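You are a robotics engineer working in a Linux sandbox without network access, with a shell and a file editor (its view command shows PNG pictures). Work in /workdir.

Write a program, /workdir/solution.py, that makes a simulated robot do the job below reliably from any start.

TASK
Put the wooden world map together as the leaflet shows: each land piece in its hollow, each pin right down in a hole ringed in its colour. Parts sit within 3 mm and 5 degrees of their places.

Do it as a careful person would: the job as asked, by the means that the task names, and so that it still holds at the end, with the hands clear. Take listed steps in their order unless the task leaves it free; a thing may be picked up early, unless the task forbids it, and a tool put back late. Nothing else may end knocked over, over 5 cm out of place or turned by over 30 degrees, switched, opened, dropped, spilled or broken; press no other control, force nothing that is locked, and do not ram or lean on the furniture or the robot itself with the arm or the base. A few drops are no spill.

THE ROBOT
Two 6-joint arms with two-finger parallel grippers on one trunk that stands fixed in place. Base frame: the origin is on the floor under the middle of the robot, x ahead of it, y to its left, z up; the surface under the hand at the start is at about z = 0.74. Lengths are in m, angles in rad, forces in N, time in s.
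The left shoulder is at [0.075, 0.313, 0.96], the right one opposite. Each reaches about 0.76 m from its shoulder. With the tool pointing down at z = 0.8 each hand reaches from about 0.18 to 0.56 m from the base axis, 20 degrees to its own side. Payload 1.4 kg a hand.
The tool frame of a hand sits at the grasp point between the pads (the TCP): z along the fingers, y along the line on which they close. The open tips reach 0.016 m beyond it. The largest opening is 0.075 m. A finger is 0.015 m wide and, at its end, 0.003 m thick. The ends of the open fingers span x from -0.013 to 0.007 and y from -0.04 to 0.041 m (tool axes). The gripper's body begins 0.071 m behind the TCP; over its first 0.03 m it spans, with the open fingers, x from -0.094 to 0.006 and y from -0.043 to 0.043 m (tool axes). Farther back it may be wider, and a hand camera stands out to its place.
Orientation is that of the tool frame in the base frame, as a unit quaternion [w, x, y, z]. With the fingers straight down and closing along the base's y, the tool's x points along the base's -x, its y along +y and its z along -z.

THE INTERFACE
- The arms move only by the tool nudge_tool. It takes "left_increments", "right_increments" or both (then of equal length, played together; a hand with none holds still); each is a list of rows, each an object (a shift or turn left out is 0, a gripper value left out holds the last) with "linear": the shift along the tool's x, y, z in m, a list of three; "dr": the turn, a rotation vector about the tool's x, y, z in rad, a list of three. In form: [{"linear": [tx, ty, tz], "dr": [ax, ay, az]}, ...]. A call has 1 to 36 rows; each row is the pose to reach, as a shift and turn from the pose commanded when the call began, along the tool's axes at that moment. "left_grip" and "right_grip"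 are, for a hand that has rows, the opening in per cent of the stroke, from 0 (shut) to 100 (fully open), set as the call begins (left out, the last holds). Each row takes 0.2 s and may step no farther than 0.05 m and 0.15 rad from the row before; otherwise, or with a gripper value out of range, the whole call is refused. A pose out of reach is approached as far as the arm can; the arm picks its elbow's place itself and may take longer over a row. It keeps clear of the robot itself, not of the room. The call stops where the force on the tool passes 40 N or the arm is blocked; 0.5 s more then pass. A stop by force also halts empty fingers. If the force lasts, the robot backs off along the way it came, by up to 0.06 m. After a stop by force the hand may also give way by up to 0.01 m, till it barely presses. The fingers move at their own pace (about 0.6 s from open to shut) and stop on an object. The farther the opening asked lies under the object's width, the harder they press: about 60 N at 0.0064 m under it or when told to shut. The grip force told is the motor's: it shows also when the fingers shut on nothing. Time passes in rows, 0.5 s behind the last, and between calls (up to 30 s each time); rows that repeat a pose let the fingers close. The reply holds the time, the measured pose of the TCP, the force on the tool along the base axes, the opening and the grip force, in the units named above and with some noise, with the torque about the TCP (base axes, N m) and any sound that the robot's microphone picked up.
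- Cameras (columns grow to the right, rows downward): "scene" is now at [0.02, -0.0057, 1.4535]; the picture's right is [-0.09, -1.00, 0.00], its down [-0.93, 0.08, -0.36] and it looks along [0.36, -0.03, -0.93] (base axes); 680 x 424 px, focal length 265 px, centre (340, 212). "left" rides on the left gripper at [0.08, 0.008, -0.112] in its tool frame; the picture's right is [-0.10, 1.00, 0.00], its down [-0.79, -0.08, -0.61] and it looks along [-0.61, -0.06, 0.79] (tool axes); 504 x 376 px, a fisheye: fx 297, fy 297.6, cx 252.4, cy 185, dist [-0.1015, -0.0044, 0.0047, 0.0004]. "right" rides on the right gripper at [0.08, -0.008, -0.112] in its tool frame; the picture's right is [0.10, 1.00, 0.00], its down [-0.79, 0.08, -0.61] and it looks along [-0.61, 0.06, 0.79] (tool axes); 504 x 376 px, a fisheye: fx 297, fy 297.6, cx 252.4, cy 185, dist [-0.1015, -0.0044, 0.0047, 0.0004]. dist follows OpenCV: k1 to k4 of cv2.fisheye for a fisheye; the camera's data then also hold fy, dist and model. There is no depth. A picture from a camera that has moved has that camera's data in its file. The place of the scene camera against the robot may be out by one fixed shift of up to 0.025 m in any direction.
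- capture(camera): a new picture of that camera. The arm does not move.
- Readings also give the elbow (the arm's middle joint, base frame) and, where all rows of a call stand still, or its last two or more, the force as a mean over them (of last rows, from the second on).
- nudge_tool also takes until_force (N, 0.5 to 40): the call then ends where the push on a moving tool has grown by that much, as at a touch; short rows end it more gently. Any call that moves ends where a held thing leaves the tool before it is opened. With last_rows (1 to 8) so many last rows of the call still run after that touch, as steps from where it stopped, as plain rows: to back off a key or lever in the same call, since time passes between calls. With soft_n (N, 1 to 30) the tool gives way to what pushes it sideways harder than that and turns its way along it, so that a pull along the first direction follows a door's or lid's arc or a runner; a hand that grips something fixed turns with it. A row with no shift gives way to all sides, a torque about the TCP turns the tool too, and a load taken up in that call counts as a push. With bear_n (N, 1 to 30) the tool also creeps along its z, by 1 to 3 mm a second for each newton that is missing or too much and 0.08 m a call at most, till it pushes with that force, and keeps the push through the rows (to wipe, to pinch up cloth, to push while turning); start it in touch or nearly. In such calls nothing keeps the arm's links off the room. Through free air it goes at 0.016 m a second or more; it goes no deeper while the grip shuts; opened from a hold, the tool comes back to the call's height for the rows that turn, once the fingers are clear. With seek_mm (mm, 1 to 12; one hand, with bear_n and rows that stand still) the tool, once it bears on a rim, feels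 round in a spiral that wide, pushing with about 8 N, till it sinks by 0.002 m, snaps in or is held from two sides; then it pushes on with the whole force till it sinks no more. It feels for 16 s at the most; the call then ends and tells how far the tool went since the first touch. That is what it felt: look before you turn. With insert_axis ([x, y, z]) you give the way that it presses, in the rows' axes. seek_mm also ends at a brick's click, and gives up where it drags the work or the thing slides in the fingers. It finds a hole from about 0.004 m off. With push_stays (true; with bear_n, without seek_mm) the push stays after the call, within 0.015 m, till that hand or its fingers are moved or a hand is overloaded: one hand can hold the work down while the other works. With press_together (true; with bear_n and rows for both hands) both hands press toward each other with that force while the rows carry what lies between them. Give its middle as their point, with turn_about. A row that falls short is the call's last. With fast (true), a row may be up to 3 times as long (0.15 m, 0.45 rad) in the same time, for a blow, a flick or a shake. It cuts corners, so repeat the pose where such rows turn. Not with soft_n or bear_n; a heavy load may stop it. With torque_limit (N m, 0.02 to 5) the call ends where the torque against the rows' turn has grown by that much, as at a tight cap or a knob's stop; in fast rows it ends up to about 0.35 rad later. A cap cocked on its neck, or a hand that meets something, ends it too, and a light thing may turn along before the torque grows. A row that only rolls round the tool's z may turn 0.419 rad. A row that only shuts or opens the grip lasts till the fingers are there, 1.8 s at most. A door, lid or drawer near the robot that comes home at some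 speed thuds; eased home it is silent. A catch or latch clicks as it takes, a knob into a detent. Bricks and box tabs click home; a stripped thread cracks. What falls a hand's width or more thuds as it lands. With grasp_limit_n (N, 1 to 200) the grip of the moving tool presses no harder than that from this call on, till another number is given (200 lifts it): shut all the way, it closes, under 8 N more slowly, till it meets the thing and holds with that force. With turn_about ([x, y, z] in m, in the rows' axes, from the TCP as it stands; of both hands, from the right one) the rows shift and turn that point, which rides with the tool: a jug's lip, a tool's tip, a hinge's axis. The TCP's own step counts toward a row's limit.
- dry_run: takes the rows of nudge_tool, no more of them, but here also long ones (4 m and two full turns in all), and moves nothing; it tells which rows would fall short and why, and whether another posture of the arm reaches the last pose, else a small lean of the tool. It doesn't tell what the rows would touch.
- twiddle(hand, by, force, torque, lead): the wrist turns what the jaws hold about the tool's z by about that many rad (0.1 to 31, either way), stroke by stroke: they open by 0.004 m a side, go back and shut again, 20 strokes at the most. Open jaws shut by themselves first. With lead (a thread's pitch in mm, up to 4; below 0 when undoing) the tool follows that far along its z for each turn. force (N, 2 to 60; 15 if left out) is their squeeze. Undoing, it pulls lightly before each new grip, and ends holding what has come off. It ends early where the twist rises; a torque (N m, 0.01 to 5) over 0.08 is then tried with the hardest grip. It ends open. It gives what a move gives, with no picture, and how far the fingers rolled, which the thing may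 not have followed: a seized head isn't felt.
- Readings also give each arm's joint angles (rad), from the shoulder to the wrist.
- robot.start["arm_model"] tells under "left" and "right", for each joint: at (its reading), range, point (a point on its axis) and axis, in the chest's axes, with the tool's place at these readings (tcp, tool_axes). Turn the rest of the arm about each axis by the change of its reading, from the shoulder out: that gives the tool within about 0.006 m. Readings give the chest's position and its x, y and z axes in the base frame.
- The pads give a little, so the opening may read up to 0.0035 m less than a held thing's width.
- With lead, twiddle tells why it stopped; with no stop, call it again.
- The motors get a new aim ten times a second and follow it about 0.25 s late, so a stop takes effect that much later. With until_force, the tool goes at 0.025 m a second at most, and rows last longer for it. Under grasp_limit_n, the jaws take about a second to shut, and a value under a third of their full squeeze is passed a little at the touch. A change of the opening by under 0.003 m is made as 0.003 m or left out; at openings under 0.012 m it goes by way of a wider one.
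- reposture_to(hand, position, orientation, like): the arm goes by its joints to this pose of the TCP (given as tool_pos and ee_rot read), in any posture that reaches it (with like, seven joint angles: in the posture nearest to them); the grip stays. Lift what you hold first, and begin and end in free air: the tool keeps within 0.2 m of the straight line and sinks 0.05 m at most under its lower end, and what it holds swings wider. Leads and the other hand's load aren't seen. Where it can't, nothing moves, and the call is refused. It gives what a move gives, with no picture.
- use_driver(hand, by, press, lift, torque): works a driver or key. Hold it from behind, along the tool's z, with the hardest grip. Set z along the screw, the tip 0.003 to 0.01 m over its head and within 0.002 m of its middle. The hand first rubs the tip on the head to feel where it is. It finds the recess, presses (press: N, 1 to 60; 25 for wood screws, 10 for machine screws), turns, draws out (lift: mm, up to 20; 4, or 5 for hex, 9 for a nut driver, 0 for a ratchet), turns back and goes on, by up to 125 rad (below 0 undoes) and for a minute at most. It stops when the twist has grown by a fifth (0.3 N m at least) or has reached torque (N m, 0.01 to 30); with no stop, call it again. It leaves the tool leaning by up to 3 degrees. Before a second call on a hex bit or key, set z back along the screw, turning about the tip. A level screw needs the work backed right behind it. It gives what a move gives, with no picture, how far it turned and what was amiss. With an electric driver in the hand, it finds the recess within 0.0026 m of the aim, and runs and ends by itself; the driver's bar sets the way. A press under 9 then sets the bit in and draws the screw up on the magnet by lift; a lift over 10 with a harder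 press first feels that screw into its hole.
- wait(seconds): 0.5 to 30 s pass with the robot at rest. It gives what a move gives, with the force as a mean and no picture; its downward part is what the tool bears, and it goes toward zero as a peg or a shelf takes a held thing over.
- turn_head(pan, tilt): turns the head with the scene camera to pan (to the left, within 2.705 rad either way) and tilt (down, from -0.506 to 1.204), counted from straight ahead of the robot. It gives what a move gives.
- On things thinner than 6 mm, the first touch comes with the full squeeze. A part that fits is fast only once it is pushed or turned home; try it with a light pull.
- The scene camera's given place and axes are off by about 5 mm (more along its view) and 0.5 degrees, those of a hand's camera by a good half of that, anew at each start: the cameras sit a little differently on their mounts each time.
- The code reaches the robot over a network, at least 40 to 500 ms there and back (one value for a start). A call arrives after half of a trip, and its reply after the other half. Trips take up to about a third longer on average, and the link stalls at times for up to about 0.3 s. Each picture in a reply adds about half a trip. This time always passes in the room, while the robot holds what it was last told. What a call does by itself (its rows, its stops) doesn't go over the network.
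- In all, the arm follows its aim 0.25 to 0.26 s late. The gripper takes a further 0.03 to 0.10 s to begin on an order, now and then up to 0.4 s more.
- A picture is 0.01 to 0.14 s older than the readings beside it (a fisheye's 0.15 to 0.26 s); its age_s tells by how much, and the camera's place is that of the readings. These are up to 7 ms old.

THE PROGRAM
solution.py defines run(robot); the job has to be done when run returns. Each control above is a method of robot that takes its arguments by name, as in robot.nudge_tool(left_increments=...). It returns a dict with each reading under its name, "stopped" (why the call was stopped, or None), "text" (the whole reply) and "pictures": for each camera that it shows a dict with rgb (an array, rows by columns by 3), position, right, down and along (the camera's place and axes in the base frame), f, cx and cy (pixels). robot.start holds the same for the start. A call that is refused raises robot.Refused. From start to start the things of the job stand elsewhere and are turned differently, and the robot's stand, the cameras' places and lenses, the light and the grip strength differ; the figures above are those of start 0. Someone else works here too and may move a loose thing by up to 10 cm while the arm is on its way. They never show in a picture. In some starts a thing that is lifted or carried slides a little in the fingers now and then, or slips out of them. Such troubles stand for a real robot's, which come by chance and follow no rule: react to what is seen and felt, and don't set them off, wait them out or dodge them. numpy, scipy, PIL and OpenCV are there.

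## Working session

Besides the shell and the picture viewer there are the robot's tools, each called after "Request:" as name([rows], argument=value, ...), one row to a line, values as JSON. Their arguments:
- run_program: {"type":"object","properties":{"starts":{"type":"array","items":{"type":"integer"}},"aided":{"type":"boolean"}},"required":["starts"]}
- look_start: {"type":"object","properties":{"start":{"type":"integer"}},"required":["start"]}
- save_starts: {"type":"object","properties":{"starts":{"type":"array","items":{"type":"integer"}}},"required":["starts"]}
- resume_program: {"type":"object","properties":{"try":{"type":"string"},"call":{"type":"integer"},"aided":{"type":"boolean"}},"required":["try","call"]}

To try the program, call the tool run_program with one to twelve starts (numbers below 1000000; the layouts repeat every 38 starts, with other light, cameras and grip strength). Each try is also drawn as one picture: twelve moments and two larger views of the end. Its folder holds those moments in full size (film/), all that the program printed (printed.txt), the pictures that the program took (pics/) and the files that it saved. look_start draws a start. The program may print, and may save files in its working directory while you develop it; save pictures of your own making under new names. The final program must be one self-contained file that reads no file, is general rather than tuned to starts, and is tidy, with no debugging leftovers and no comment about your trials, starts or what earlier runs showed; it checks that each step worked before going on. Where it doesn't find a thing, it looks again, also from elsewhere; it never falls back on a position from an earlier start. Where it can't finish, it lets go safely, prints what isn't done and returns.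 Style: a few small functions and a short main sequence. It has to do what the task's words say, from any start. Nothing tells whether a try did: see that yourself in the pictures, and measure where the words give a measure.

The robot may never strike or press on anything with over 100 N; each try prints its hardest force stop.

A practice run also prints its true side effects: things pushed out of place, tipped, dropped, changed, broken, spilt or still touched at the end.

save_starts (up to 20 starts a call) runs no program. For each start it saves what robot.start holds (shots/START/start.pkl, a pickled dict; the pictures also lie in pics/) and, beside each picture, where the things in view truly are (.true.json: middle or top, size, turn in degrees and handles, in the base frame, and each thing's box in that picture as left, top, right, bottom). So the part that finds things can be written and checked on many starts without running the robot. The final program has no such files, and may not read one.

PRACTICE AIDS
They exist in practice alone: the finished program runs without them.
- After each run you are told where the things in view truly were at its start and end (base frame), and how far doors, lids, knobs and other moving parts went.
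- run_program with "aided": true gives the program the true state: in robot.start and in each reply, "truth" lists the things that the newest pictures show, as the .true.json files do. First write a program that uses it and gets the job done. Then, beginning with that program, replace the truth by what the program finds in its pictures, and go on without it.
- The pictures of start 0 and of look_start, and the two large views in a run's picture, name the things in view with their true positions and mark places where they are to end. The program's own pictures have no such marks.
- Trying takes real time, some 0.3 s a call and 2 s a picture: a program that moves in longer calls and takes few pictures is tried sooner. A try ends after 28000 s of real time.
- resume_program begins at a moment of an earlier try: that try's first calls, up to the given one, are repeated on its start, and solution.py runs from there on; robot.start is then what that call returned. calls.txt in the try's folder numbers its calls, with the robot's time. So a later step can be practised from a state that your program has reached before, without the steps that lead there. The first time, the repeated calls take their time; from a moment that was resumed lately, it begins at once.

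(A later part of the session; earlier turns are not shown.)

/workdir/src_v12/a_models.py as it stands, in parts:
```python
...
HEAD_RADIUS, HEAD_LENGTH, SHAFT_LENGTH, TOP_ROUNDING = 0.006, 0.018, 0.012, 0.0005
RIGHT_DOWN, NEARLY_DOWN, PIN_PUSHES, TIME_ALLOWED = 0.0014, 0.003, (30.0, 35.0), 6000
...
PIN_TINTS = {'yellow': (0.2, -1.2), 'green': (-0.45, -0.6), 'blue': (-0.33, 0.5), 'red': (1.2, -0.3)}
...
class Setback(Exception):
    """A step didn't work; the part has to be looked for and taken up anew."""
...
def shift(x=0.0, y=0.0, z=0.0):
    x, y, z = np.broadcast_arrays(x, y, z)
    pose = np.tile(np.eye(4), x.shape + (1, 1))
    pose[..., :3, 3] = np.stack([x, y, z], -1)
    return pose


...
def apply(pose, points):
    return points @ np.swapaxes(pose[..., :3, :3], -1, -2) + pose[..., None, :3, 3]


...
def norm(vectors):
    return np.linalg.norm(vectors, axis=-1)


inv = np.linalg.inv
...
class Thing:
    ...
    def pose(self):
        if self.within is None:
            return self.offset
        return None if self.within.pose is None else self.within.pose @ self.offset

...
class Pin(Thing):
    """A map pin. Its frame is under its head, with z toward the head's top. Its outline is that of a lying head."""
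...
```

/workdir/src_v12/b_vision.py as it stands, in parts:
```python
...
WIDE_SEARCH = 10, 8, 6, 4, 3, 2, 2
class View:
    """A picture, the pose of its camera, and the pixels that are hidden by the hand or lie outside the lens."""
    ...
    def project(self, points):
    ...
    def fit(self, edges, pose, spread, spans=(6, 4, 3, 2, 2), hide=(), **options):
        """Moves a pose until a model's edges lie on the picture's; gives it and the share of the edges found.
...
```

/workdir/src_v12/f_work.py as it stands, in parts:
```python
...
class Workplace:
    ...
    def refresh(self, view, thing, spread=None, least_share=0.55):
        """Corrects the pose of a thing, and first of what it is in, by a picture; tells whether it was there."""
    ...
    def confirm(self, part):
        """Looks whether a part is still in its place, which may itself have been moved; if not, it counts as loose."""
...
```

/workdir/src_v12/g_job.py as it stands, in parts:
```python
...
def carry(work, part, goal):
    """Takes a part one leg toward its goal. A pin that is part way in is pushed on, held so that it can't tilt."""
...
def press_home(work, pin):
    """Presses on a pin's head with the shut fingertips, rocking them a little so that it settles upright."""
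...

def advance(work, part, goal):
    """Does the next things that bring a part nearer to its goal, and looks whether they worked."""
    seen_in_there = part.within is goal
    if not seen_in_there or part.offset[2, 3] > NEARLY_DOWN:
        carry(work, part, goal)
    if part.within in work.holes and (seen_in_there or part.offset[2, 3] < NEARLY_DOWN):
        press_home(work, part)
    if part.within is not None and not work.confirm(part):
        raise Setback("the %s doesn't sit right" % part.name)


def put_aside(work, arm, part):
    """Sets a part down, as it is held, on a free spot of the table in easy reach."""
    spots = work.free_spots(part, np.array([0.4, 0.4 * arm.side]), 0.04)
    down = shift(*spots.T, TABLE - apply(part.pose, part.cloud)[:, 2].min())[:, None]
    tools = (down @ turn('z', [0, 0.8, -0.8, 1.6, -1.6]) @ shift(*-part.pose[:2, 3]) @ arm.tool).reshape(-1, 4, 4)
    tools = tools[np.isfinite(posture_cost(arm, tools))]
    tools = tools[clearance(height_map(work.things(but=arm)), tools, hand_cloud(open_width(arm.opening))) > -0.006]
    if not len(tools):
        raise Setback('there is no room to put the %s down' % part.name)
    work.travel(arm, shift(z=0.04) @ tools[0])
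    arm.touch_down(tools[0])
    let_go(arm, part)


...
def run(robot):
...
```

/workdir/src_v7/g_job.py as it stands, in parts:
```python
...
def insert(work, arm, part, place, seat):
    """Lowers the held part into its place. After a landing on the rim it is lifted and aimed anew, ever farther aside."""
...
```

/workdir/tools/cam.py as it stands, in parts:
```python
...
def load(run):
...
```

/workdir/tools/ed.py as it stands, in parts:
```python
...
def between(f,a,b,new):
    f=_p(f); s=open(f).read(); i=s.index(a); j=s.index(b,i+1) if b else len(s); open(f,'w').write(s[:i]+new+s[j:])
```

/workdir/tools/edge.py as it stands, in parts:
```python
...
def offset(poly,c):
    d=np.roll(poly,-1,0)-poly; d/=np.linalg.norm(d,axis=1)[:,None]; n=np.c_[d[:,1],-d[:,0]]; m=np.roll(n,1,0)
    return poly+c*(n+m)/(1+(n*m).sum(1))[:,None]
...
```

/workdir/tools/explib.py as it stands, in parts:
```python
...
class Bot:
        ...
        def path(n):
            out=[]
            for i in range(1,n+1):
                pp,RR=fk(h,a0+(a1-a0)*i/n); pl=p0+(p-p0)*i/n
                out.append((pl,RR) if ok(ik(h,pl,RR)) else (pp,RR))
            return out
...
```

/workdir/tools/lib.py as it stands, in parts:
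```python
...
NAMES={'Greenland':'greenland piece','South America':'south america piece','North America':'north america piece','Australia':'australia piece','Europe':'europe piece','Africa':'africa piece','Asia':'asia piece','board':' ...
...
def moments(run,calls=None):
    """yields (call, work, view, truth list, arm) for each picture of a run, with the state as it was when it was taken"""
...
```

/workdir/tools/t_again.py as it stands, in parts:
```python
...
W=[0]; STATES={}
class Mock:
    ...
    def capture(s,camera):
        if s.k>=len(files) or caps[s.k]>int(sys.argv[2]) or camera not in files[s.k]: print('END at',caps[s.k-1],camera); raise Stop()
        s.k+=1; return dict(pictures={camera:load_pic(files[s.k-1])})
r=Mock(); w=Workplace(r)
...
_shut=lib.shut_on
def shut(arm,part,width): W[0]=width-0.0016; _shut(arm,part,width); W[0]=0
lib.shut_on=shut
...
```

View /workdir/v/m.png

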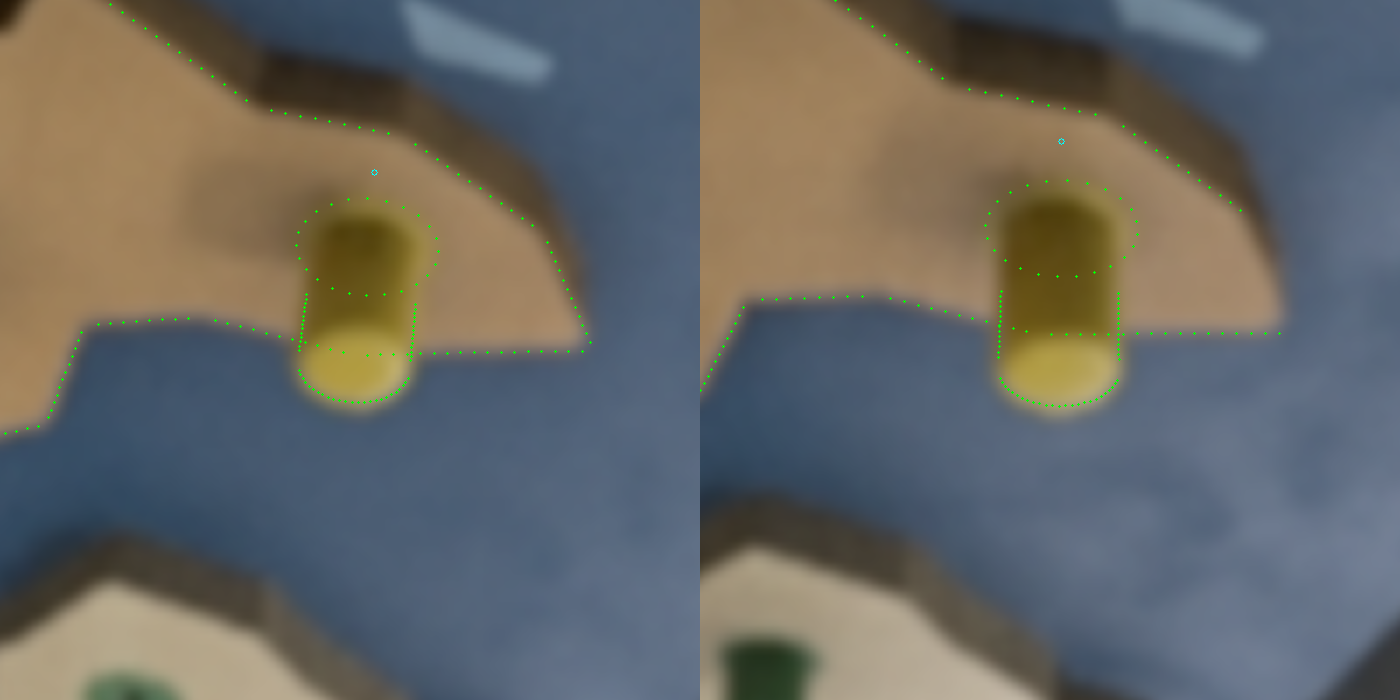

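```bash
cd /workdir && sed -n 354,420p runs/046_start655/calls.txt | cut -c1-110; cat src/d_arm.py | sed -n 60,196p
```

```text
354 796.8 s nudge_tool
355 796.9 s capture
356 798.6 s nudge_tool
357 799.8 s nudge_tool
358 800.8 s nudge_tool
359 802.4 s nudge_tool
360 804.0 s nudge_tool
361 805.4 s nudge_tool
362 809.4 s nudge_tool
363 816.6 s nudge_tool
364 821.5 s nudge_tool
365 824.3 s nudge_tool
366 824.4 s capture
367 829.3 s nudge_tool
368 832.1 s nudge_tool
369 839.7 s nudge_tool
370 839.9 s capture
371 845.2 s nudge_tool
372 845.3 s capture
373 848.0 s nudge_tool
374 849.0 s nudge_tool
375 850.0 s nudge_tool
376 853.5 s nudge_tool
377 853.5 s capture
378 855.2 s nudge_tool
379 856.4 s nudge_tool
380 857.4 s nudge_tool
381 859.2 s nudge_tool
382 862.4 s nudge_tool
383 867.3 s nudge_tool
384 867.4 s capture
385 869.0 s nudge_tool
386 870.1 s nudge_tool
387 871.1 s nudge_tool
388 872.1 s nudge_tool
389 873.7 s nudge_tool
390 877.1 s nudge_tool
391 881.5 s nudge_tool
392 881.7 s capture
393 886.9 s nudge_tool
394 887.0 s capture
395 889.6 s nudge_tool
396 890.6 s nudge_tool
397 891.6 s nudge_tool
398 895.0 s nudge_tool
399 895.1 s capture
400 896.8 s nudge_tool
401 898.0 s nudge_tool
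402 899.0 s nudge_tool
403 900.6 s nudge_tool
404 903.8 s nudge_tool
405 909.5 s nudge_tool
406 909.5 s capture
407 912.0 s nudge_tool
408 912.1 s capture
409 915.4 s nudge_tool
410 915.5 s capture
411 915.6 s dry_run
412 917.7 s nudge_tool
413 918.7 s nudge_tool
414 918.8 s capture
415 919.8 s nudge_tool
416 921.4 s nudge_tool
417 924.9 s nudge_tool
418 930.5 s nudge_tool
419 930.6 s capture
420 934.3 s nudge_tool
        pose[:3, :3] = Rotation.from_quat(np.roll(orientation, -1)).as_matrix()
        self.readings = dict(position=position, orientation=orientation, like=like)
        self.joints, self.opening, self.time = backward(self.base, pose), reply[self.name + '_width'], reply['time_s']

    def tool_at(self, joints):
        return forward(self.base, joints + joint_error(joints, self.slack))

    def joints_for(self, tool):
        true = backward(self.base, tool)
        return true - joint_error(true - joint_error(true, self.slack), self.slack)

    @property
    def tool(self):
        return self.tool_at(self.joints)

    pose = tool

    def rows(self, path):
        """As many of a list of joint aims as go into one call, as its rows."""
        twists = to_twist(inv(forward(self.base, self.aim)) @ forward(self.base, path[:36]))
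        twists = itertools.takewhile(lambda twist: norm(twist[3:]) < 2.5, twists)
        return [dict(linear=twist[:3].tolist(), dr=twist[3:].tolist()) for twist in twists]

    def play(self, path, opening=None):
        """Runs through a list of joint aims, one to a row, as far as they are in reach."""
        grip = {} if opening is None else {self.name + '_grip': float(np.clip(100 * opening / STROKE, 0, 100))}
        path = within_limits(path)
        while len(path):
            rows = self.rows(path)
            try:
                reply = self.robot.nudge_tool(**{self.name + '_increments': rows}, **grip)
            except self.robot.Refused as refusal:
                raise Setback('a move of the %s arm was refused: %s' % (self.name, refusal))
            self.take(reply)
            short = re.search(r'out of reach.*?row (\d+)', reply['text'])
            self.aim, path = (path[int(short[1]) - 1], []) if short else (path[len(rows) - 1], path[len(rows):])
            self.adrift |= bool(short or reply['stopped'])
            if short: note('SHORT', short[0])
            if reply['stopped']:
                self.aim = self.joints
                raise Setback('the %s arm stopped: %s' % (self.name, reply['stopped']))

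    def can_play(self, path):
        reply = self.robot.dry_run(**{self.name + '_increments': self.rows(within_limits(path))})
        return 'every row is in reach' in reply['text']

    def settle(self):
        """Makes the pose that the arm has its aim, so that the robot's command and this record of it agree again."""
        self.aim, self.adrift = self.joints, False
        with contextlib.suppress(self.robot.Refused):
            self.take(self.robot.reposture_to(hand=self.name, **self.readings))

    def between(self, start, goal, step):
        """Joint aims from start to goal that move the tool by no more than a step each."""
        poses = forward(self.base, np.linspace(start, goal, 21))
        twists = to_twist(inv(poses[:-1]) @ poses[1:])
        count = int(20 * max(norm(twists[:, :3]).max() / step, norm(twists[:, 3:]).max() / 0.13)) + 1
        return np.linspace(start, goal, count + 1)[1:]

    def go(self, goals, step, opening=None):
        path = [self.aim]
        for goal in goals:
            path += [*self.between(path[-1], goal, step), goal]
        self.play(path[1:], opening)

    def follow(self, corners, step, opening=None):
        """Goes through free air, where the arm must end near its aim; if it doesn't, it starts afresh from there."""
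        self.go(corners, step, opening)
        off = norm(to_twist(inv(self.tool) @ self.tool_at(within_limits(corners)[-1])) * [1, 1, 1, 0.35, 0.35, 0.35])
        if self.adrift or off > 0.011:
            note('RESYNC %.1f' % (off * 1000), self.adrift)
            self.settle()
            self.go(corners[-2 if off > 0.04 else -1:], step, opening)

    def reach(self, tool, within):
        """Moves straight to a pose and corrects for the soft joints until the readings are near enough."""
        goal = self.joints_for(tool)
        self.go([goal], 0.012)
        for _ in range(3):
            if norm((self.tool[:3, 3] - tool[:3, 3]) * [1, 1, 0.7]) > within:
                self.play([goal + np.clip(self.aim - goal + 0.7 * (goal - self.joints), -0.025, 0.025)] * 2)

    def rise(self, height, aside=(0, 0)):
        low = min(height / 2, LOW_LIFT)
        way = np.array([[0, 0, 0], [0, 0, 0.4 * low], [0, 0, low], [*aside, low], [*aside, height]])
        self.follow(self.joints_for(shift(*way.T) @ self.tool), 0.01)

    def touch_down(self, tool):
        """Goes down past a pose, step by step, until the hand sinks no more; then eases off."""
        for depth in (0.004, 0.009, 0.014, 0.019):
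            height = self.tool[2, 3]
            self.go([self.joints_for(shift(z=-depth) @ tool)], 0.007)
            if height - self.tool[2, 3] < 0.002:
                break
        self.play([self.joints] * 2)

    def lead(self, point, forces):
        """How far each soft joint has to be aimed beyond its place to exert each of the forces at a point."""
        nudges = self.tool_at(self.joints + 1e-4 * np.eye(6)) @ inv(self.tool)
        levers = (apply(nudges, point[None])[:, 0] - point) / 1e-4
        beyond = np.array(forces) @ levers.T / STIFFNESS
        return beyond * LONGEST_LEAD / max(norm(beyond @ levers).max(), LONGEST_LEAD)

    def push(self, point, way, forces):
        """Moves down a short way, exerts the forces in turn as far as the arm's reach allows, and eases off again."""
        down, leads = self.joints_for(shift(z=-way) @ self.tool), self.lead(point, forces)
        steps = [0.008, 0.012] + [0.03] * len(forces)
        for share in (1, 0.85, 0.7, 0.55, 0.4):
            corners = [self.aim, down, *down + share * leads, down + leads[-1] / 6]
            path = np.vstack([self.between(*leg) for leg in zip(corners, corners[1:], steps)])
            if self.can_play(path):
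                break
        with contextlib.suppress(Setback):
            self.play(path)
            note('PUSHED', share, (self.aim - self.joints) * 1000, ft(self), len(path))
            self.go([self.joints], 0.006)

    def grip(self, opening):
        self.play([self.aim] * 4, opening)

    def look(self):
        view = View(self.robot.capture(camera=self.name)['pictures'][self.name], self.tool @ self.mount)
        view.cover_hand(self.tool, self.opening)
        view.grey = self.grey
        return view

    def find_mount(self, rgb):
        """Learns from the fingers' outlines in a picture where the camera truly sits on the hand."""
        view = View(dict(self.robot.start['pictures'][self.name], rgb=rgb), self.mount)
        fingers = finger_edges(self.opening)
        fits = [view.fit(lambda eye: fingers, shift(x, y, -0.7 * x), [0.01] * 3 + [0.004] * 3, (8, 6, 4, 3, 2))
                for x, y in itertools.product((0, -0.005, 0.005), repeat=2)]
        tool, share = max(fits, key=lambda fit: fit[1])
        note('mount', self.name, share, to_twist(tool) * 1000)
        if share > 0.7:
            self.mount = inv(tool) @ self.mount
```

```bash
cd /workdir && cat src/e_plan.py
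```

```text
# ---------------------------------------------------------------- planning

MAP_CELL, MAP_CORNER, MAP_SHAPE = 0.002, np.array([-0.4, -1.1]), (750, 1100)
HOVER = 0.055
LEANS = (0.0, 0.15, 0.3, 0.45, 0.6, 0.75, 0.87, -0.2, -0.4)
SIDE_LOOK = (0.45, 0.6, 0.75)
EASY_ROOM = np.array([0.25, 0.25, 0.45, 0.25, 0.25, 0.25])


def hand_cloud(opening, spare=0.012):
    """Points on the hand in the tool frame and others a little beside its bulk, each with the gap to keep under it."""
    outline = np.array([[0.007, -0.08], [0.007, TIP], [-PAD_HALF, TIP - 0.001], [-0.094, -0.077]])
    plate = np.vstack([along(outline, 0.007, 0, False)[0], outline])
    thickness = np.interp(-plate[:, 1], [-TIP, 0.011, 0.035, 0.06], [0.003, 0.0075, 0.0175, 0.021])
    parts = [np.column_stack([plate[:, 0], side * (opening / 2 + out * thickness), plate[:, 1]])
             for side in (1, -1) for out in (0, 1)]
    parts.append(np.mgrid[-0.102:0.011:0.028, -0.045:0.046:0.03, -0.1:-0.07:0.028].reshape(3, -1).T)
    parts.append(np.mgrid[0.068:0.1:0.015, -0.022:0.023:0.022, -0.13:-0.097:0.016].reshape(3, -1).T)
    parts += [at_height(0.04 * circle(8)[0] - [0.044, 0], z) for z in (-0.13, -0.18, -0.24)]
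    points = np.vstack(parts)
    flanks = points[(points[:, 2] < -0.035) & (abs(points[:, 1]) > opening / 2 + 0.005)]
    points = np.vstack([points, flanks + spare * np.sign(flanks) * [0, 1, 0]])
    return points, 0.035 * np.maximum(norm(points[:, ::2] - [0, TIP]) - 0.01, 0)


def height_map(things):
    heights = np.full(MAP_SHAPE, TABLE, np.float32)
    for thing in things:
        points = apply(thing.pose, thing.cloud)
        np.maximum.at(heights, map_cells(points), points[:, 2])
    return cv2.dilate(heights, np.ones((3, 3)))


def map_cells(points):
    cells = np.clip(((points[..., :2] - MAP_CORNER) / MAP_CELL + 0.5).astype(int), 0, np.array(MAP_SHAPE) - 1)
    return cells[..., 0], cells[..., 1]


def gaps_under(heights, tools, cloud):
    """How far each point of a cloud is above what is under it. The robot's base plate overhangs the table."""
    points = apply(tools, cloud[0])
    x, y, z = points[..., 0], abs(points[..., 1]), points[..., 2]
    at_plate = (x < BASE_PLATE[2, 0]) & (y < BASE_PLATE[2, 1]) & (z > PLATE_UNDERSIDE)
    at_foot = (x - ARM_FOOT[0]) ** 2 + (y - ARM_FOOT[1]) ** 2 < 0.08 ** 2
    robot = np.where(at_foot, ARM_FOOT[2] + 0.06, at_plate * (PLATE_TOP + 0.04))
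    return z - cloud[1] - np.maximum(heights[map_cells(points)], robot)


def clearance(heights, tools, cloud):
    return gaps_under(heights, tools, cloud).min(-1)


def slant(tools):
    return np.arccos(np.clip(-tools[..., 2, 2], -1, 1))


def posture_cost(arm, tools, spare=0.04):
    """Small for easy postures, infinite for those that leave a joint less than the given angle to spare."""
    joints = arm.joints_for(tools)
    room = np.minimum(joints - JOINT_LOW, JOINT_HIGH - joints)
    cost = slant(tools) + abs(joints) @ [0, 0, 0, 0, 0.2, 0.1] + 2 * np.maximum(EASY_ROOM - room, 0).sum(-1)
    return np.where(room.min(-1) > spare, cost, np.inf)


def hold_from_above(point, lean, bite):
    """The tool's pose with its pads centred on a point of a part's top and reaching down past it by the bite."""
    attitude = pointing_down(0, lean)
    pad = filled(np.array([[PAD_HALF, TIP], [-PAD_HALF, TIP], [-0.025, -0.004], [PAD_HALF, -0.004]]), 0.001)
    pad = apply(attitude, np.insert(pad, 1, 0, axis=1))
    top = pad[:, 2].min() + bite
    return shift(*(point - [*pad[pad[:, 2] < top, :2].mean(0), top])) @ attitude


def pinches(outline):
    """For each direction, where the outline has two facing sides to take it by: place, direction, width and cost."""
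    border, middle = along(outline, 0.0005, 0)[0], filled(outline).mean(0)
    for direction in np.radians(np.arange(0, 360, 6)):
        axes = turn('z', direction)[:2, :2]
        x, y = ((border - middle) @ axes).T
        found = []
        for offset in np.arange(-0.016, 0.0161, 0.002):
            strips = [y[abs(x - offset - s) < 0.003] for s in (-0.0055, 0, 0.0055)]
            if all(len(strip) for strip in strips):
                high, low = np.array([[strip.max(), strip.min()] for strip in strips]).T
                slopes = np.array([high[2] - high[0], low[2] - low[0]]) / 0.011
                cost = abs(slopes).max() + 0.5 * abs(slopes[0] - slopes[1]) + 15 * abs(offset)
                cost += 50 * (np.ptp(high) + np.ptp(low))
                found.append((cost, high.max() - low.min(), offset, (high.max() + low.min()) / 2))
        cost, width, *place = min([entry for entry in found if entry[1] < 0.062], default=(np.inf, 0))
        if cost < 1.4:
            yield middle + axes @ place, direction, width, cost


def ways_to_hold_pin():
    """From above, from the side at various angles to its axis, and end to end while it lies."""
    top, lying = np.array([0, 0, HEAD_LENGTH]), shift(z=(HEAD_LENGTH - SHAFT_LENGTH) / 2) @ turn('y', np.pi / 2)
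    yield from ((hold_from_above(top, lean, 0.011), 2 * HEAD_RADIUS, 0.0) for lean in LEANS if lean < 0.7)
    for angle in np.radians(np.outer((1, -1), (40, 45, 50, 60, 75, 90, 105, 120, 130))).ravel():
        bite = (0.0046 - PAD_HALF * abs(np.cos(angle))) / abs(np.sin(angle))
        yield shift(z=0.0085) @ pointing_down(0, angle) @ shift(z=bite - TIP), 2 * HEAD_RADIUS, 0.2
    for way, aside, lean in itertools.product((1, -1), (0.003, 0, -0.003, -0.005, -0.007, -0.009), LEANS):
        hold = turn('z', way * np.pi / 2) @ hold_from_above(np.array([aside, 0, HEAD_RADIUS]), lean, 0.0106)
        yield lying @ hold, HEAD_LENGTH + SHAFT_LENGTH, 2 + 100 * abs(aside)


def ways_to_hold_piece(piece):
    """By its knob if it has one, else by two of its sides."""
    if piece.knob is None:
        top, bite, pinched = piece.thick, 0.007, pinches(piece.outline)
    else:
        top, bite = piece.thick + KNOB_HEIGHT, 0.013
        pinched = [(piece.knob, direction, 2 * KNOB_RADIUS, 0.0) for direction in np.radians(np.arange(0, 360, 10))]
    holds = [hold_from_above(np.array([0, 0, top]), lean, bite) for lean in LEANS]
    for (place, direction, width, cost), hold in itertools.product(pinched, holds):
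        yield shift(*place) @ turn('z', direction) @ hold, width, cost


def ways_to_press():
    """With a corner of the shut fingertips on a pin's head; best leaning back, to push away from the base."""
    top = np.array([0, 0, HEAD_LENGTH])
    return [(hold_from_above(top, lean, 0.0006), 0.0, 0.15 * (lean > 0)) for lean in LEANS if lean]


def columns(holds):
    """The tool's poses in the part's frame, the widths between the pads, and what speaks against each."""
    return [np.array(column) for column in zip(*holds)]


def alike_poses(part, pose):
    """The poses that are as good as the given one: a pin may be turned about its axis."""
    if not isinstance(part, Pin):
        return pose[None]
    if pose[2, 2] > 0.7:
        return pose @ turn('z', np.radians(np.arange(0, 360, 10)))
    return pose @ turn('z', np.arctan2(pose[2, 1], pose[2, 0]) + np.array([0, np.pi]))


def open_width(width):
    return np.minimum(width + 0.013, STROKE)


def grasp_costs(arm, heights, part, pose, holds, leeway=0.0):
    """For each hold, the cheapest tool pose at a place that is in reach and clear, shut or open, and its cost."""
    tools = alike_poses(part, pose) @ holds[0][:, None]
    costs = np.maximum(*(posture_cost(arm, shift(z=z) @ tools, 0.04 - 14 * leeway) for z in (0, HOVER)))
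    openings = np.ceil(open_width(holds[1]) / 0.002) * 0.002
    for opening in np.unique(openings):
        hands = hand_cloud(opening, 0), hand_cloud(opening - open_width(0), 0), hand_cloud(opening)
        for hand, penalty in zip(hands, (np.inf, np.inf, 0.6)):
            chosen = np.isfinite(costs) & (openings == opening)[:, None]
            costs[chosen] += np.where(clearance(heights, tools[chosen], hand) > -leeway, 0, penalty)
    best = np.arange(len(costs)), costs.argmin(1)
    return tools[best], costs[best]


def first_leg(arms, heights, part, holds, goal, stops=list, leeway=0.0):
    """Plans the part's way to its goal, if need be by way of stops where it is put down and taken anew.

    Gives the arm, the tool's pose for the grasp, the width held and the place to go to. The hold chosen counts as a
    little worse from then on, so that a second try differs from the first.
    """
    widths, own = (np.tile(column, len(arms)) for column in holds[1:])

    def costs_at(pose):
        return map(np.concatenate, zip(*(grasp_costs(arm, heights, part, pose, holds, leeway) for arm in arms)))

    (tools, start), (last_tools, end) = costs_at(part.pose), costs_at(goal.pose)
    places, costs, onward = [goal], (end + 15 * np.maximum(slant(last_tools) - 0.65, 0))[None], np.zeros(1)
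    if (start + own + costs).min() > 1.8 and np.isfinite(start).any():
        places += stops()
        costs = np.array([costs[0], *(list(costs_at(place.pose))[1] for place in places[1:])])
        onward = np.append(0, np.full(len(costs) - 1, np.inf))
        for _ in range(4):
            onward[1:] = 1.2 + (costs[1:] + own + (costs + onward[:, None]).min(0)).min(1)
    total = start + own + costs + onward[:, None]
    if np.isfinite(total).any():
        stop, k = np.unravel_index(total.argmin(), total.shape)
        holds[2][k % len(holds[2])] += 0.5
        note('plan', part.name, arms[k * len(arms) // len(own)].name, 'to', places[stop].name, places[stop].pose[:2, 3], 'cost %.2f' % total.min(), 'hold', k % len(holds[0]), 'lean %.2f' % slant(tools[k]), 'leeway', leeway)
        return arms[k * len(arms) // len(own)], tools[k], widths[k], places[stop]
    if leeway:
        raise Setback('no way to take the %s to its place' % part.name)
    return first_leg(arms, heights, part, holds, goal, stops, 0.002)


def way_out(arm, heights, height, cloud):
    """How far a load has to be drawn aside before it can rise by that height: out from under the base plate."""
    for reach in np.arange(0, 0.12, 0.01):
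        asides = reach * circle(16)[0]
        ways = shift(*np.moveaxis(np.linspace(0, 1.2, 13)[:, None, None] * asides, -1, 0), LOW_LIFT) @ arm.tool
        ways = np.concatenate([ways, shift(z=height - LOW_LIFT) @ ways[8:]])
        gaps = np.where(np.isfinite(posture_cost(arm, ways, 0)), clearance(heights, ways, cloud), -1).min(0)
        if gaps.max() > 0:
            return asides[gaps.argmax()]
    return np.zeros(2)


def free_path(arm, heights, goal, cloud, margin):
    """Joint poses that lead to the goal, raised and drawn in only as far as obstacles ask for it."""
    ends = np.array([arm.tool_at(arm.aim), goal])
    avoidable = gaps_under(heights, ends, cloud).min(0) > -0.02
    cloud = [column[avoidable] for column in cloud]
    inward = arm.base[:2, 3] - ends[:, :2, 3]
    inward /= norm(inward)[:, None]
    wanted = min(margin, *clearance(heights, ends, cloud)) - 0.002
    best = -np.inf, None
    for rise, draw in sorted(itertools.product((0, 0.015, 0.03, 0.06, 0.1, 0.16), (0, 0.05, 0.1, 0.16, -0.06)),
                             key=lambda way: way[0] + 1.5 * abs(way[1])):
        lift = np.maximum(ends[:, 2, 3].min() + rise - ends[:, 2, 3], 0)
        corners = np.clip(arm.joints_for(shift(*(draw * inward).T, lift) @ ends), JOINT_LOW, JOINT_HIGH)
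        corners = [arm.aim, *corners, arm.joints_for(goal)]
        path = np.vstack([arm.between(a, b, 0.008) for a, b in zip(corners, corners[1:])])
        gap = clearance(heights, arm.tool_at(path), cloud).min()
        if gap > best[0]:
            best = gap, corners[1:]
        if gap > wanted:
            break
    return best[1] if best[0] > min(wanted, 0) else None


def viewpoints(arm, heights, targets, distances, swings, leans, margin):
    """Tool poses from which the hand's camera sees a target just ahead of the fingers, the easiest first."""
    poses = []
    for target, distance, swing, lean in itertools.product(targets, distances, swings, leans):
        attitude = pointing_down(np.arctan2(*(target[1::-1] - arm.base[1::-1, 3])) + swing, lean)
        poses.append(shift(*target) @ attitude @ shift(*(distance * np.array([0.37, 0, -0.93]) - arm.mount[:3, 3])))
    poses = np.array(poses)
    costs = posture_cost(arm, poses)
    costs[clearance(heights, poses, hand_cloud(STROKE)) < margin] = np.inf
    return poses[np.argsort(costs)[:np.isfinite(costs).sum()]]
```

```bash
cd /workdir && python - <<'E'
s=open('tools/t_again.py').read()
s=s.replace("def shut(arm,part,width): W[0]=width-0.0016; _shut(arm,part,width); W[0]=0",
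"WID={int(k):float(v)/1000 for k,v in (x.split(':') for x in os.environ.get('WID','').split())}\ndef shut(arm,part,width):\n    W[0]=WID.get(caps[r.k-1],width-0.0016)\n    try: _shut(arm,part,width)\n    finally: W[0]=0")
open('tools/t_again.py','w').write(s)
E
WID="355:0 377:18" python tools/t_again.py 046_start655 9999 > /tmp/655.txt 2>&1; tail -2 /tmp/655.txt | cut -c1-200; awk -F'[][ ]+' '$2>=355 && $2<=490' /tmp/655.txt | grep -v "candidate" | cut -c1-150 | head -120
```

```text
   [484 p537 t0] PUSHED 1 [ 0.  0. -0. -0. -0.  0.]  28
END at 484 right
   [355 p402 t0]   refresh yellow pin 0.99 [ -0.     2.03  -1.36 -11.26   0.23   0.  ] 
   [355 p402 t0] at [ 0.01  0.    0.   -0.02  0.01  0.  ] 
   [355 p402 t0] at [ 0.01  0.    0.   -0.02  0.01  0.  ] 
   [355 p402 t0] width 30.0 0.0
   [355 p402 t0] SETBACK the fingers missed the yellow pin
   [366 p414 t0]   refresh board 0.93 [-1.24  1.87  1.81 -0.67  4.45  2.87] 
   [366 p414 t0]   refresh Africa 1.00 [-1.04 -0.03 -1.12  2.29  1.44  3.56] 
   [366 p414 t0] CHECK Africa [-0.    1.07 -1.1 ] app 0.6 top -0.3 
   [366 p414 t0]   refresh board 0.90 [ 0.78  0.01  0.18 -0.19  0.8   1.62] 
   [366 p414 t0]   refresh Africa 1.00 [-0.24 -0.02 -0.8  -1.43 -4.18  0.69] 
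   [370 p418 t0] pins [None, None, 'red', 'red', None, 'green', None, 'blue']
   [370 p418 t0]   streaks [65.55  0.  ]
   [370 p418 t0]   refresh leaflet 1.00 [ 1.5  -1.29 -0.14 -2.19  4.33 -2.95] 
   [370 p418 t0] plan yellow pin left to spot on the table [0.45 0.28] cost 9.77 hold 126 lean 0.30 leeway 0.0
   [372 p420 t0]   refresh yellow pin 0.99 [ 0.   -9.6   0.19 -1.53  0.01  0.  ] 
   [372 p420 t0] felt -0.0
   [377 p425 t0]   refresh yellow pin 0.97 [ 0.    2.16  0.03 -0.07  0.02  0.  ] 
   [377 p425 t0] at [ 0.01  0.    0.   -0.02  0.01  0.  ] 
   [377 p425 t0] at [ 0.01  0.    0.   -0.02  0.01  0.  ] 
   [377 p425 t0] width 30.0 18.0
   [384 p433 t0]   refresh yellow pin 0.48 [ 2.01 -1.52 -0.47  1.46  1.95 -0.03] LOW
   [384 p433 t0]   refresh yellow pin UNSEEN
   [392 p441 t0]   streaks [9.58 0.68]
   [392 p441 t0] plan yellow pin left to hole in pin holder [0.54 0.27] cost 4.15 hold 18 lean 0.70 leeway 0.0
   [394 p443 t0]   refresh yellow pin 1.00 [  0.01  -1.52  -3.54 -18.79  -0.53  -0.  ] 
   [394 p443 t0] felt -0.0
   [399 p448 t0]   refresh yellow pin 1.00 [ 0.01  0.15  0.1   9.19 -0.5   0.  ] 
   [399 p448 t0] at [ 0.01  0.   -0.   -0.01  0.01 -0.  ] 
   [399 p448 t0] at [ 0.01  0.   -0.   -0.01  0.01 -0.  ] 
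   [399 p448 t0] width 12.0 10.4
   [406 p456 t0]   refresh yellow pin 0.59 [-0.26 -0.32 -0.3   0.26 -0.17 -0.  ] 
   [406 p456 t0]   refresh yellow pin UNSEEN
   [406 p456 t0]   refresh pin holder 1.00 [-1.27  5.31 -2.58  8.9  -1.22 -3.86] 
   [408 p458 t0]   refresh yellow pin 0.62 [-0.03 -0.44 -0.13  0.35 -0.02  0.  ] 
   [408 p458 t0]   refresh yellow pin UNSEEN
   [408 p458 t0]   refresh pin holder 1.00 [-1.53  0.54 -0.24  3.6   1.02 -2.25] 
   [408 p458 t0] INSERT yellow pin [ 0.23  2.53 17.02] [6.62 3.6  1.62]  
   [410 p460 t0]   refresh yellow pin 0.81 [-0.1  -0.44 -0.19  0.31 -0.08 -0.  ] 
   [410 p460 t0]   refresh pin holder 1.00 [ 0.54 -0.23 -0.14 -2.07 -0.2  -2.66] 
   [410 p460 t0] INSERT yellow pin [-1.04  1.25  5.92] [3.78 3.23 5.98]  
   [410 p460 t0] PUSHED 1 [-0. -0.  0. -0. -0.  0.]  7
   [414 p464 t0]   refresh yellow pin 1.00 [ 0.06  0.15  0.03  0.95 -0.06 -0.  ] 
   [414 p464 t0]   refresh pin holder 0.99 [ 1.03 -0.67  0.05 -0.35  0.96 -1.7 ] 
   [414 p464 t0] INSERT yellow pin [-0.09  1.12  2.85] pushed 
   [419 p469 t0]   refresh pin holder 0.93 [  -3.44  -10.28   -2.21   -5.13   -9.79 -132.12] 
   [419 p469 t0]   refresh yellow pin 0.08 [-0.07  0.01 -0.   -0.01 -0.07 -0.  ] LOW
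   [419 p469 t0]   refresh yellow pin 0.45 [   4.17    4.54   -3.37 -462.78  342.93    8.52] LOW
   [419 p469 t0]   refresh yellow pin UNSEEN
   [421 p471 t0]   refresh pin holder 0.94 [ 0.6  -0.6   0.68 -3.75 -1.23 -6.76] 
   [421 p471 t0]   refresh yellow pin 0.11 [-0.34 -0.43 -0.04  0.64 -0.5  -0.01] LOW
   [421 p471 t0]   refresh yellow pin 0.64 [   0.3    -8.55   -0.38 -569.74 -208.27   -7.76] 
   [421 p471 t0]   refresh yellow pin UNSEEN
   [423 p473 t0] pins [None, None, 'red', 'red', None, 'green', None, 'blue']
   [423 p473 t0] SETBACK the yellow pin doesn't sit right
   [428 p478 t0]   refresh board 0.94 [-0.29 -1.86 -0.86  0.24 -0.67 -4.76] 
   [428 p478 t0]   refresh Africa 1.00 [ 0.14 -0.29  0.02 -6.26 -7.31  0.59] 
   [428 p478 t0] CHECK Africa [-0.29 -0.13 -0.03] app 0.3 top 0.3 
   [428 p478 t0]   refresh board 0.94 [ 0.05 -0.01  0.03 -0.07  0.28  0.42] 
   [428 p478 t0]   refresh Africa 1.00 [-0.11  0.02  0.02  2.01  3.17 -1.15] 
   [431 p482 t0] survey [('board', [0.357, -0.123]), ('leafl', [0.54, -0.121]), ('pin h', [0.535, 0.207]), ('Green', [0.441, -0.065]), ('South', [0.30
   [433 p484 t0] pins [None, None, 'red', 'red', None, 'green', None, 'blue']
   [433 p484 t0]   streaks [46.07  4.73]
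   [433 p484 t0] plan yellow pin left to spot on the table [0.35 0.29] cost 6.37 hold 21 lean 0.00 leeway 0.0
   [435 p486 t0]   refresh yellow pin 0.83 [  0.     5.97   2.69 -13.41  -0.05   0.  ] 
   [435 p486 t0] felt -0.0
   [441 p492 t0]   refresh yellow pin 0.97 [  0.01   2.14   0.14 -11.79  -0.13   0.  ] 
   [441 p492 t0] at [-0.    0.    0.   -0.01 -0.01  0.  ] 
   [441 p492 t0] at [-0.    0.    0.   -0.01 -0.01  0.  ] 
   [441 p492 t0] width 12.0 10.4
   [447 p498 t0]   refresh yellow pin 1.00 [ 0.33  0.04  1.48 -0.19 -0.12  0.  ] 
   [455 p506 t0]   streaks [28.79  1.7 ]
   [455 p506 t0] plan yellow pin right to hole in Africa [ 0.31 -0.15] cost 4.40 hold 17 lean 0.78 leeway 0.0
   [459 p511 t0]   refresh yellow pin 1.00 [ 0.01  3.63 -1.41 -3.15 -0.51  0.  ] 
   [459 p511 t0] felt -0.0
   [464 p516 t0]   refresh yellow pin 1.00 [ 0.01 -1.8  -0.46  5.8  -0.35 -0.02] 
   [464 p516 t0] at [ 0.   -0.    0.    0.    0.01 -0.  ] 
   [464 p516 t0] at [ 0.   -0.    0.    0.    0.01 -0.  ] 
   [464 p516 t0] width 12.0 10.4
   [471 p523 t0]   refresh yellow pin 0.62 [-0.1   0.13 -0.09 -0.11 -0.07 -0.  ] 
   [471 p523 t0]   refresh yellow pin UNSEEN
   [471 p523 t0]   refresh board 0.95 [ -1.92   2.58   2.69 -10.87   9.85   5.94] 
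   [471 p523 t0]   refresh Africa 1.00 [ 0.05  0.02 -0.57 -1.02 -0.99  3.97] 
   [473 p525 t0]   refresh yellow pin 0.70 [-0.85 -0.74 -0.34  0.54 -0.28  0.  ] 
   [473 p525 t0]   refresh yellow pin UNSEEN
   [473 p525 t0]   refresh board 0.93 [-0.24 -0.05  0.19 -1.25 -0.32 -0.5 ] 
   [473 p525 t0]   refresh Africa 1.00 [-0.04 -0.02 -0.22  0.46 -0.1  -1.69] 
   [473 p525 t0] INSERT yellow pin [-1.29  0.02 15.  ] [2.95 2.79 2.29]  
   [475 p527 t0]   refresh yellow pin 0.90 [-1.18 -0.13 -0.63  0.93 -0.37  0.  ] 
   [475 p527 t0]   refresh board 0.92 [-0.4  -1.71 -1.19 -1.07  4.23 -2.13] 
   [475 p527 t0]   refresh Africa 1.00 [ 0.02 -0.13 -0.19 -0.13 -0.45 -3.42] 
   [475 p527 t0] INSERT yellow pin [-0.36  1.45  6.52] [4.66 4.57 7.2 ]  
   [475 p527 t0] PUSHED 1 [-0.  0. -0.  0. -0.  0.]  20
   [479 p532 t0]   refresh yellow pin 0.95 [ 0.14 -0.    0.12  0.09  0.24  0.  ] 
   [479 p532 t0]   refresh board 0.94 [-0.8   0.64  1.58 -0.89 -2.44  7.66] 
   [479 p532 t0]   refresh Africa 0.91 [-0.29 -0.33  1.1   4.52 -2.48 -2.33] 
   [479 p532 t0] INSERT yellow pin [-0.83  1.86  2.53] pushed 
   [479 p532 t0] plan yellow pin right to hole in Africa [ 0.31 -0.14] cost 0.42 hold 6 lean 0.20 leeway 0.0
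   [484 p537 t0]   refresh board 0.89 [  3.35   1.07  -1.7   13.95 -11.28 -11.48] 
   [484 p537 t0]   refresh Africa 1.00 [-0.39  0.02 -0.81 -3.76  2.51 10.26] 
   [484 p537 t0] at [-0.   -0.   -0.    0.   -0.01  0.  ] 
   [484 p537 t0] PUSHED 1 [ 0.  0. -0. -0. -0.  0.]  28
```

```bash
cd /workdir && ls -d runs/*/states.pkl | cut -d/ -f2 | cut -d_ -f1 | uniq -c | tr '\n' ' '; cat > tools/t_check3.py <<'E'
"""dumps the real pin checks (view, hole pose, truth) for offline study"""
import sys,re,os; sys.path.insert(0,'/workdir/tools')
import lib
from lib import *
lib.note=lambda *a:None
from multiprocessing import Pool
def job(run):
    out=[]
    if not os.path.exists(run+'/log.pkl') or not os.path.exists(run+'/states.pkl'): return out
    txt=open(run+'/printed.txt',errors='ignore').read()
    ch=re.findall(r'\[(\d+) p.*CHECK (\w+) pin.*T\[([-\d.]+), ([-\d.]+)\] \[([-\d.]+), ([-\d.]+)\] t(\d+)',txt)
    try:
      for c,w,v,T,a in moments(run.split('/')[-1],{int(x[0]) for x in ch}):
        for cc,col,x,y,z0,z1,t in ch:
            if int(cc)!=c: continue
            ps=[p for p in w.pins if p.within in w.holes and p.colour==col and norm(p.pose[:2,3]-[float(x),float(y)])<0.03]
            if not ps: continue
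            p=ps[0]; hole=p.within
            if not w.refresh(v,hole): continue
            pt=[q for q in T if q['name']==NAMES[hole.within.name]]
            import copy; u=copy.copy(v); u.rgb=np.float16(v.rgb)
            out.append((run[-12:],c,col,hole.within.name,float(z1),int(t),pt[0].get('tilt') if pt else None,u,hole.pose))
    except Exception as e: print(run,e)
    return out
runs=sorted(sum([glob.glob('/workdir/runs/%s*'%p) for p in sys.argv[1:]],[]))
with Pool(4) as P: R=sum(P.map(job,runs),[])
pickle.dump(R,open('/tmp/chk3.pkl','wb')); print(len(R))
E
nproc; free -g | head -2; df -h /tmp | tail -1
```

```text
      4 015       1 016       6 017       6 018       1 019       1 020       1 021       1 022       4 023       1 024       4 025       1 026       6 027       1 028       6 029       1 030      12 031      12 032       1 034      12 035       1 036       1 037      12 038       1 039       1 040       1 041       1 042       4 043      12 045       1 046 2
               total        used        free      shared  buff/cache   available
Mem:               3           0           3           0           0           3
/dev/vda        252G  9.1G   73G  12% /
```

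```bash
cd /workdir && python - <<'E'
s=open('tools/t_check3.py').read()
s=s.replace("import copy; u=copy.copy(v); u.rgb=np.float16(v.rgb)",
"import copy; u=copy.copy(v); c0=np.int32(np.clip(v.project(apply(hole.pose,np.array([[0,0,0.012]])))[0]-60,0,[384,256])); sl=np.s_[c0[1]:c0[1]+120,c0[0]:c0[0]+120]; u.rgb=v.rgb[sl].copy(); u.blind=v.blind[sl].copy(); u.centre=v.centre-c0; u=vars(u)")
s=s.replace("Pool(4)","Pool(2)")
open('tools/t_check3.py','w').write(s)
E
time python tools/t_check3.py 027 029 031 032 035 038 045
cat > tools/t_check4.py <<'E'
import sys,re,os; sys.path.insert(0,'/workdir/tools')
import lib
from lib import *
lib.note=lambda *a:None
R=pickle.load(open('/tmp/chk3.pkl','rb'))
def mk(d): v=View.__new__(View); vars(v).update(d); return v
def fitz(v,p,hp):
    spread = [0.0003, 0.0003, 0.004, 0.005,0.005, 0.005, 0.5]
    fits = [v.fit(p.edges,pose,spread,WIDE_SEARCH[3:],foot=False) for pose in hp @ shift(z=[0, 0.004, 0.008])]
    pose, share = max(fits, key=lambda fit: fit[1])
    return [share,*((inv(hp) @ pose @ shift(z=HEAD_LENGTH))[:3, 3] - [0, 0, HEAD_LENGTH - TOP_ROUNDING])*1000]
if __name__=='__main__':
    Z=np.array([fitz(mk(r[7]),Pin(r[2]),r[8]) for r in R]); tz=np.array([r[4] for r in R])*1000-786; col=np.array([r[2] for r in R]); pt=np.array([r[6] or 0 for r in R])
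    for c in PIN_TINTS:
        k=(col==c)&(abs(tz)<0.5)&(Z[:,0]>0.72); print(c,k.sum(),np.percentile(Z[k,3],[0,1,5,25,50,75,95,99,100]))
    for r,z,t in zip(R,Z,tz):
        if 0.5<t<4.5: print(r[:4],round(t),r[5],r[6],z)
E
python tools/t_check4.py
```

```text
1105
yellow 271 [-0.66 -0.48 -0.32 -0.03  0.22  0.43  0.72  0.94  1.25]
green 275 [-0.9  -0.75 -0.54 -0.33 -0.11  0.14  0.5   0.89  1.13]
blue 277 [-1.23 -0.69 -0.57 -0.37 -0.18 -0.05  0.14  0.24  0.33]
red 265 [-3.26 -0.89 -0.74 -0.49 -0.31 -0.15  0.07  0.21  0.35]
('027_start301', 328, 'yellow', 'Asia') 1 3 0 [ 1.    0.04  0.85 -0.05]
('027_start301', 493, 'yellow', 'Asia') 1 2 0 [0.74 0.01 0.31 0.7 ]
('029_start318', 395, 'yellow', 'Africa') 1 5 0 [ 0.94  0.02 -0.67  1.36]
('029_start318', 528, 'yellow', 'Africa') 1 5 0 [ 0.92 -1.49 -0.67  0.9 ]
('029_start322', 375, 'red', 'Europe') 1 2 0 [ 1.   -0.33  0.5  -0.27]
('029_start322', 511, 'yellow', 'Asia') 3 6 0 [ 1.   -0.97  1.63  1.68]
('029_start322', 590, 'yellow', 'Asia') 3 5 0 [ 0.92 -0.97  1.15  1.67]
real	0m49.986s
user	1m34.740s
sys	0m1.586s
```

```bash
cd /workdir && cat tools/ed.py && python - <<'E'
import sys; sys.path.insert(0,'tools')
from ed import *
between('g_job','def advance(work, part, goal):','def put_aside(work, arm, part):','''def verify(work, part):
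    if part.within is not None and not work.confirm(part):
        raise Setback("the %s doesn't sit right" % part.name)


def advance(work, part, goal):
    """Does the next things that bring a part nearer to its goal, and looks whether they worked.

    Every pin is pressed home. One that seems to stand high is looked at first, as it may stand beside its hole.
    """
    if part.within is not goal:
        carry(work, part, goal)
        if part.within in work.holes and part.offset[2, 3] > NEARLY_DOWN:
            verify(work, part)
    if part.within in work.holes and part.offset[2, 3] > NEARLY_DOWN:
        carry(work, part, goal)
    if part.within in work.holes:
        press_home(work, part)
    verify(work, part)


''')
E
diff src_v12/g_job.py src/g_job.py; grep -n "def stops" -A22 src/f_work.py
```

```text
def _p(f): return '/workdir/'+f if '/' in f else '/workdir/src/%s.py'%f
def sub(f,a,b,c=1):
    f=_p(f); s=open(f).read(); assert a in s,(f,a); open(f,'w').write(s.replace(a,b,c))
def between(f,a,b,new):
    f=_p(f); s=open(f).read(); i=s.index(a); j=s.index(b,i+1) if b else len(s); open(f,'w').write(s[:i]+new+s[j:])
232a233,237
> def verify(work, part):
>     if part.within is not None and not work.confirm(part):
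>         raise Setback("the %s doesn't sit right" % part.name)
> 
> 
234,236c239,247
<     """Does the next things that bring a part nearer to its goal, and looks whether they worked."""
<     seen_in_there = part.within is goal
<     if not seen_in_there or part.offset[2, 3] > NEARLY_DOWN:
---
>     """Does the next things that bring a part nearer to its goal, and looks whether they worked.
> 
>     Every pin is pressed home. One that seems to stand high is looked at first, as it may stand beside its hole.
>     """
>     if part.within is not goal:
>         carry(work, part, goal)
>         if part.within in work.holes and part.offset[2, 3] > NEARLY_DOWN:
>             verify(work, part)
>     if part.within in work.holes and part.offset[2, 3] > NEARLY_DOWN:
238c249
<     if part.within in work.holes and (seen_in_there or part.offset[2, 3] < NEARLY_DOWN):
---
>     if part.within in work.holes:
240,241c251
<     if part.within is not None and not work.confirm(part):
<         raise Setback("the %s doesn't sit right" % part.name)
---
>     verify(work, part)
43:    def stops(self, part, goal):
44-        """Places where a part can wait on its way: spots of bare table and, for a pin, free holes of the holder."""
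45-        chosen = []
46-        for spot in self.free_spots(part, goal.pose[:3, 3], 0.025):
47-            if len(chosen) < 20 and all(norm(spot - other) > 0.055 for other in chosen):
48-                chosen.append(spot)
49-        places = [Place('spot on the table', shift(*spot, TABLE + part.thick) @ turn('z', direction) @ part.under_top)
50-                  for spot in chosen for direction in np.radians(np.arange(0, 360, 45))]
51-        holes = self.holder.holes if isinstance(part, Pin) and self.holder.pose is not None else []
52-        return places + [hole for hole in holes if self.part_in(hole) is None]
53-
54-    # ------------------------------------------------------------ moving about
55-
56-    def bulk(self, arm, opening):
57-        """Points on a hand and on what it holds, each with the gap that it should keep."""
58-        points, gaps = hand_cloud(opening)
59-        load = [apply(inv(arm.tool) @ part.pose, part.cloud[::5]) for part in self.things() if part.is_in(arm)]
60-        points = np.vstack([points, *load])
61-        return points, np.pad(gaps, (0, len(points) - len(gaps)))
62-
63-    def lift(self, arm, height):
64-        arm.rise(height, way_out(arm, height_map(self.things(but=arm)), height, self.bulk(arm, arm.opening)))
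65-
```

```bash
cd /workdir && for r in 027_start301 029_start322 $(ls runs | grep ^031 | head -1); do echo $r $(grep -c rocking runs/$r/solution.py); done; cat > solution.py <<'E'
def run(robot):
    for cam in ('left', 'scene'):
        r = robot.capture(camera=cam)
        for t in r.get('truth') or []:
            if 'pin' in t['name'] or 'hold' in t['name'] or 'block' in t['name']:
                print(cam, t['name'], t['centre'], t['foot_top_z'], t.get('tilt'), t['yaw'])
    print(r['text'][:900])
E
```

```text
027_start301 3
029_start322 3
031_start345 3
```

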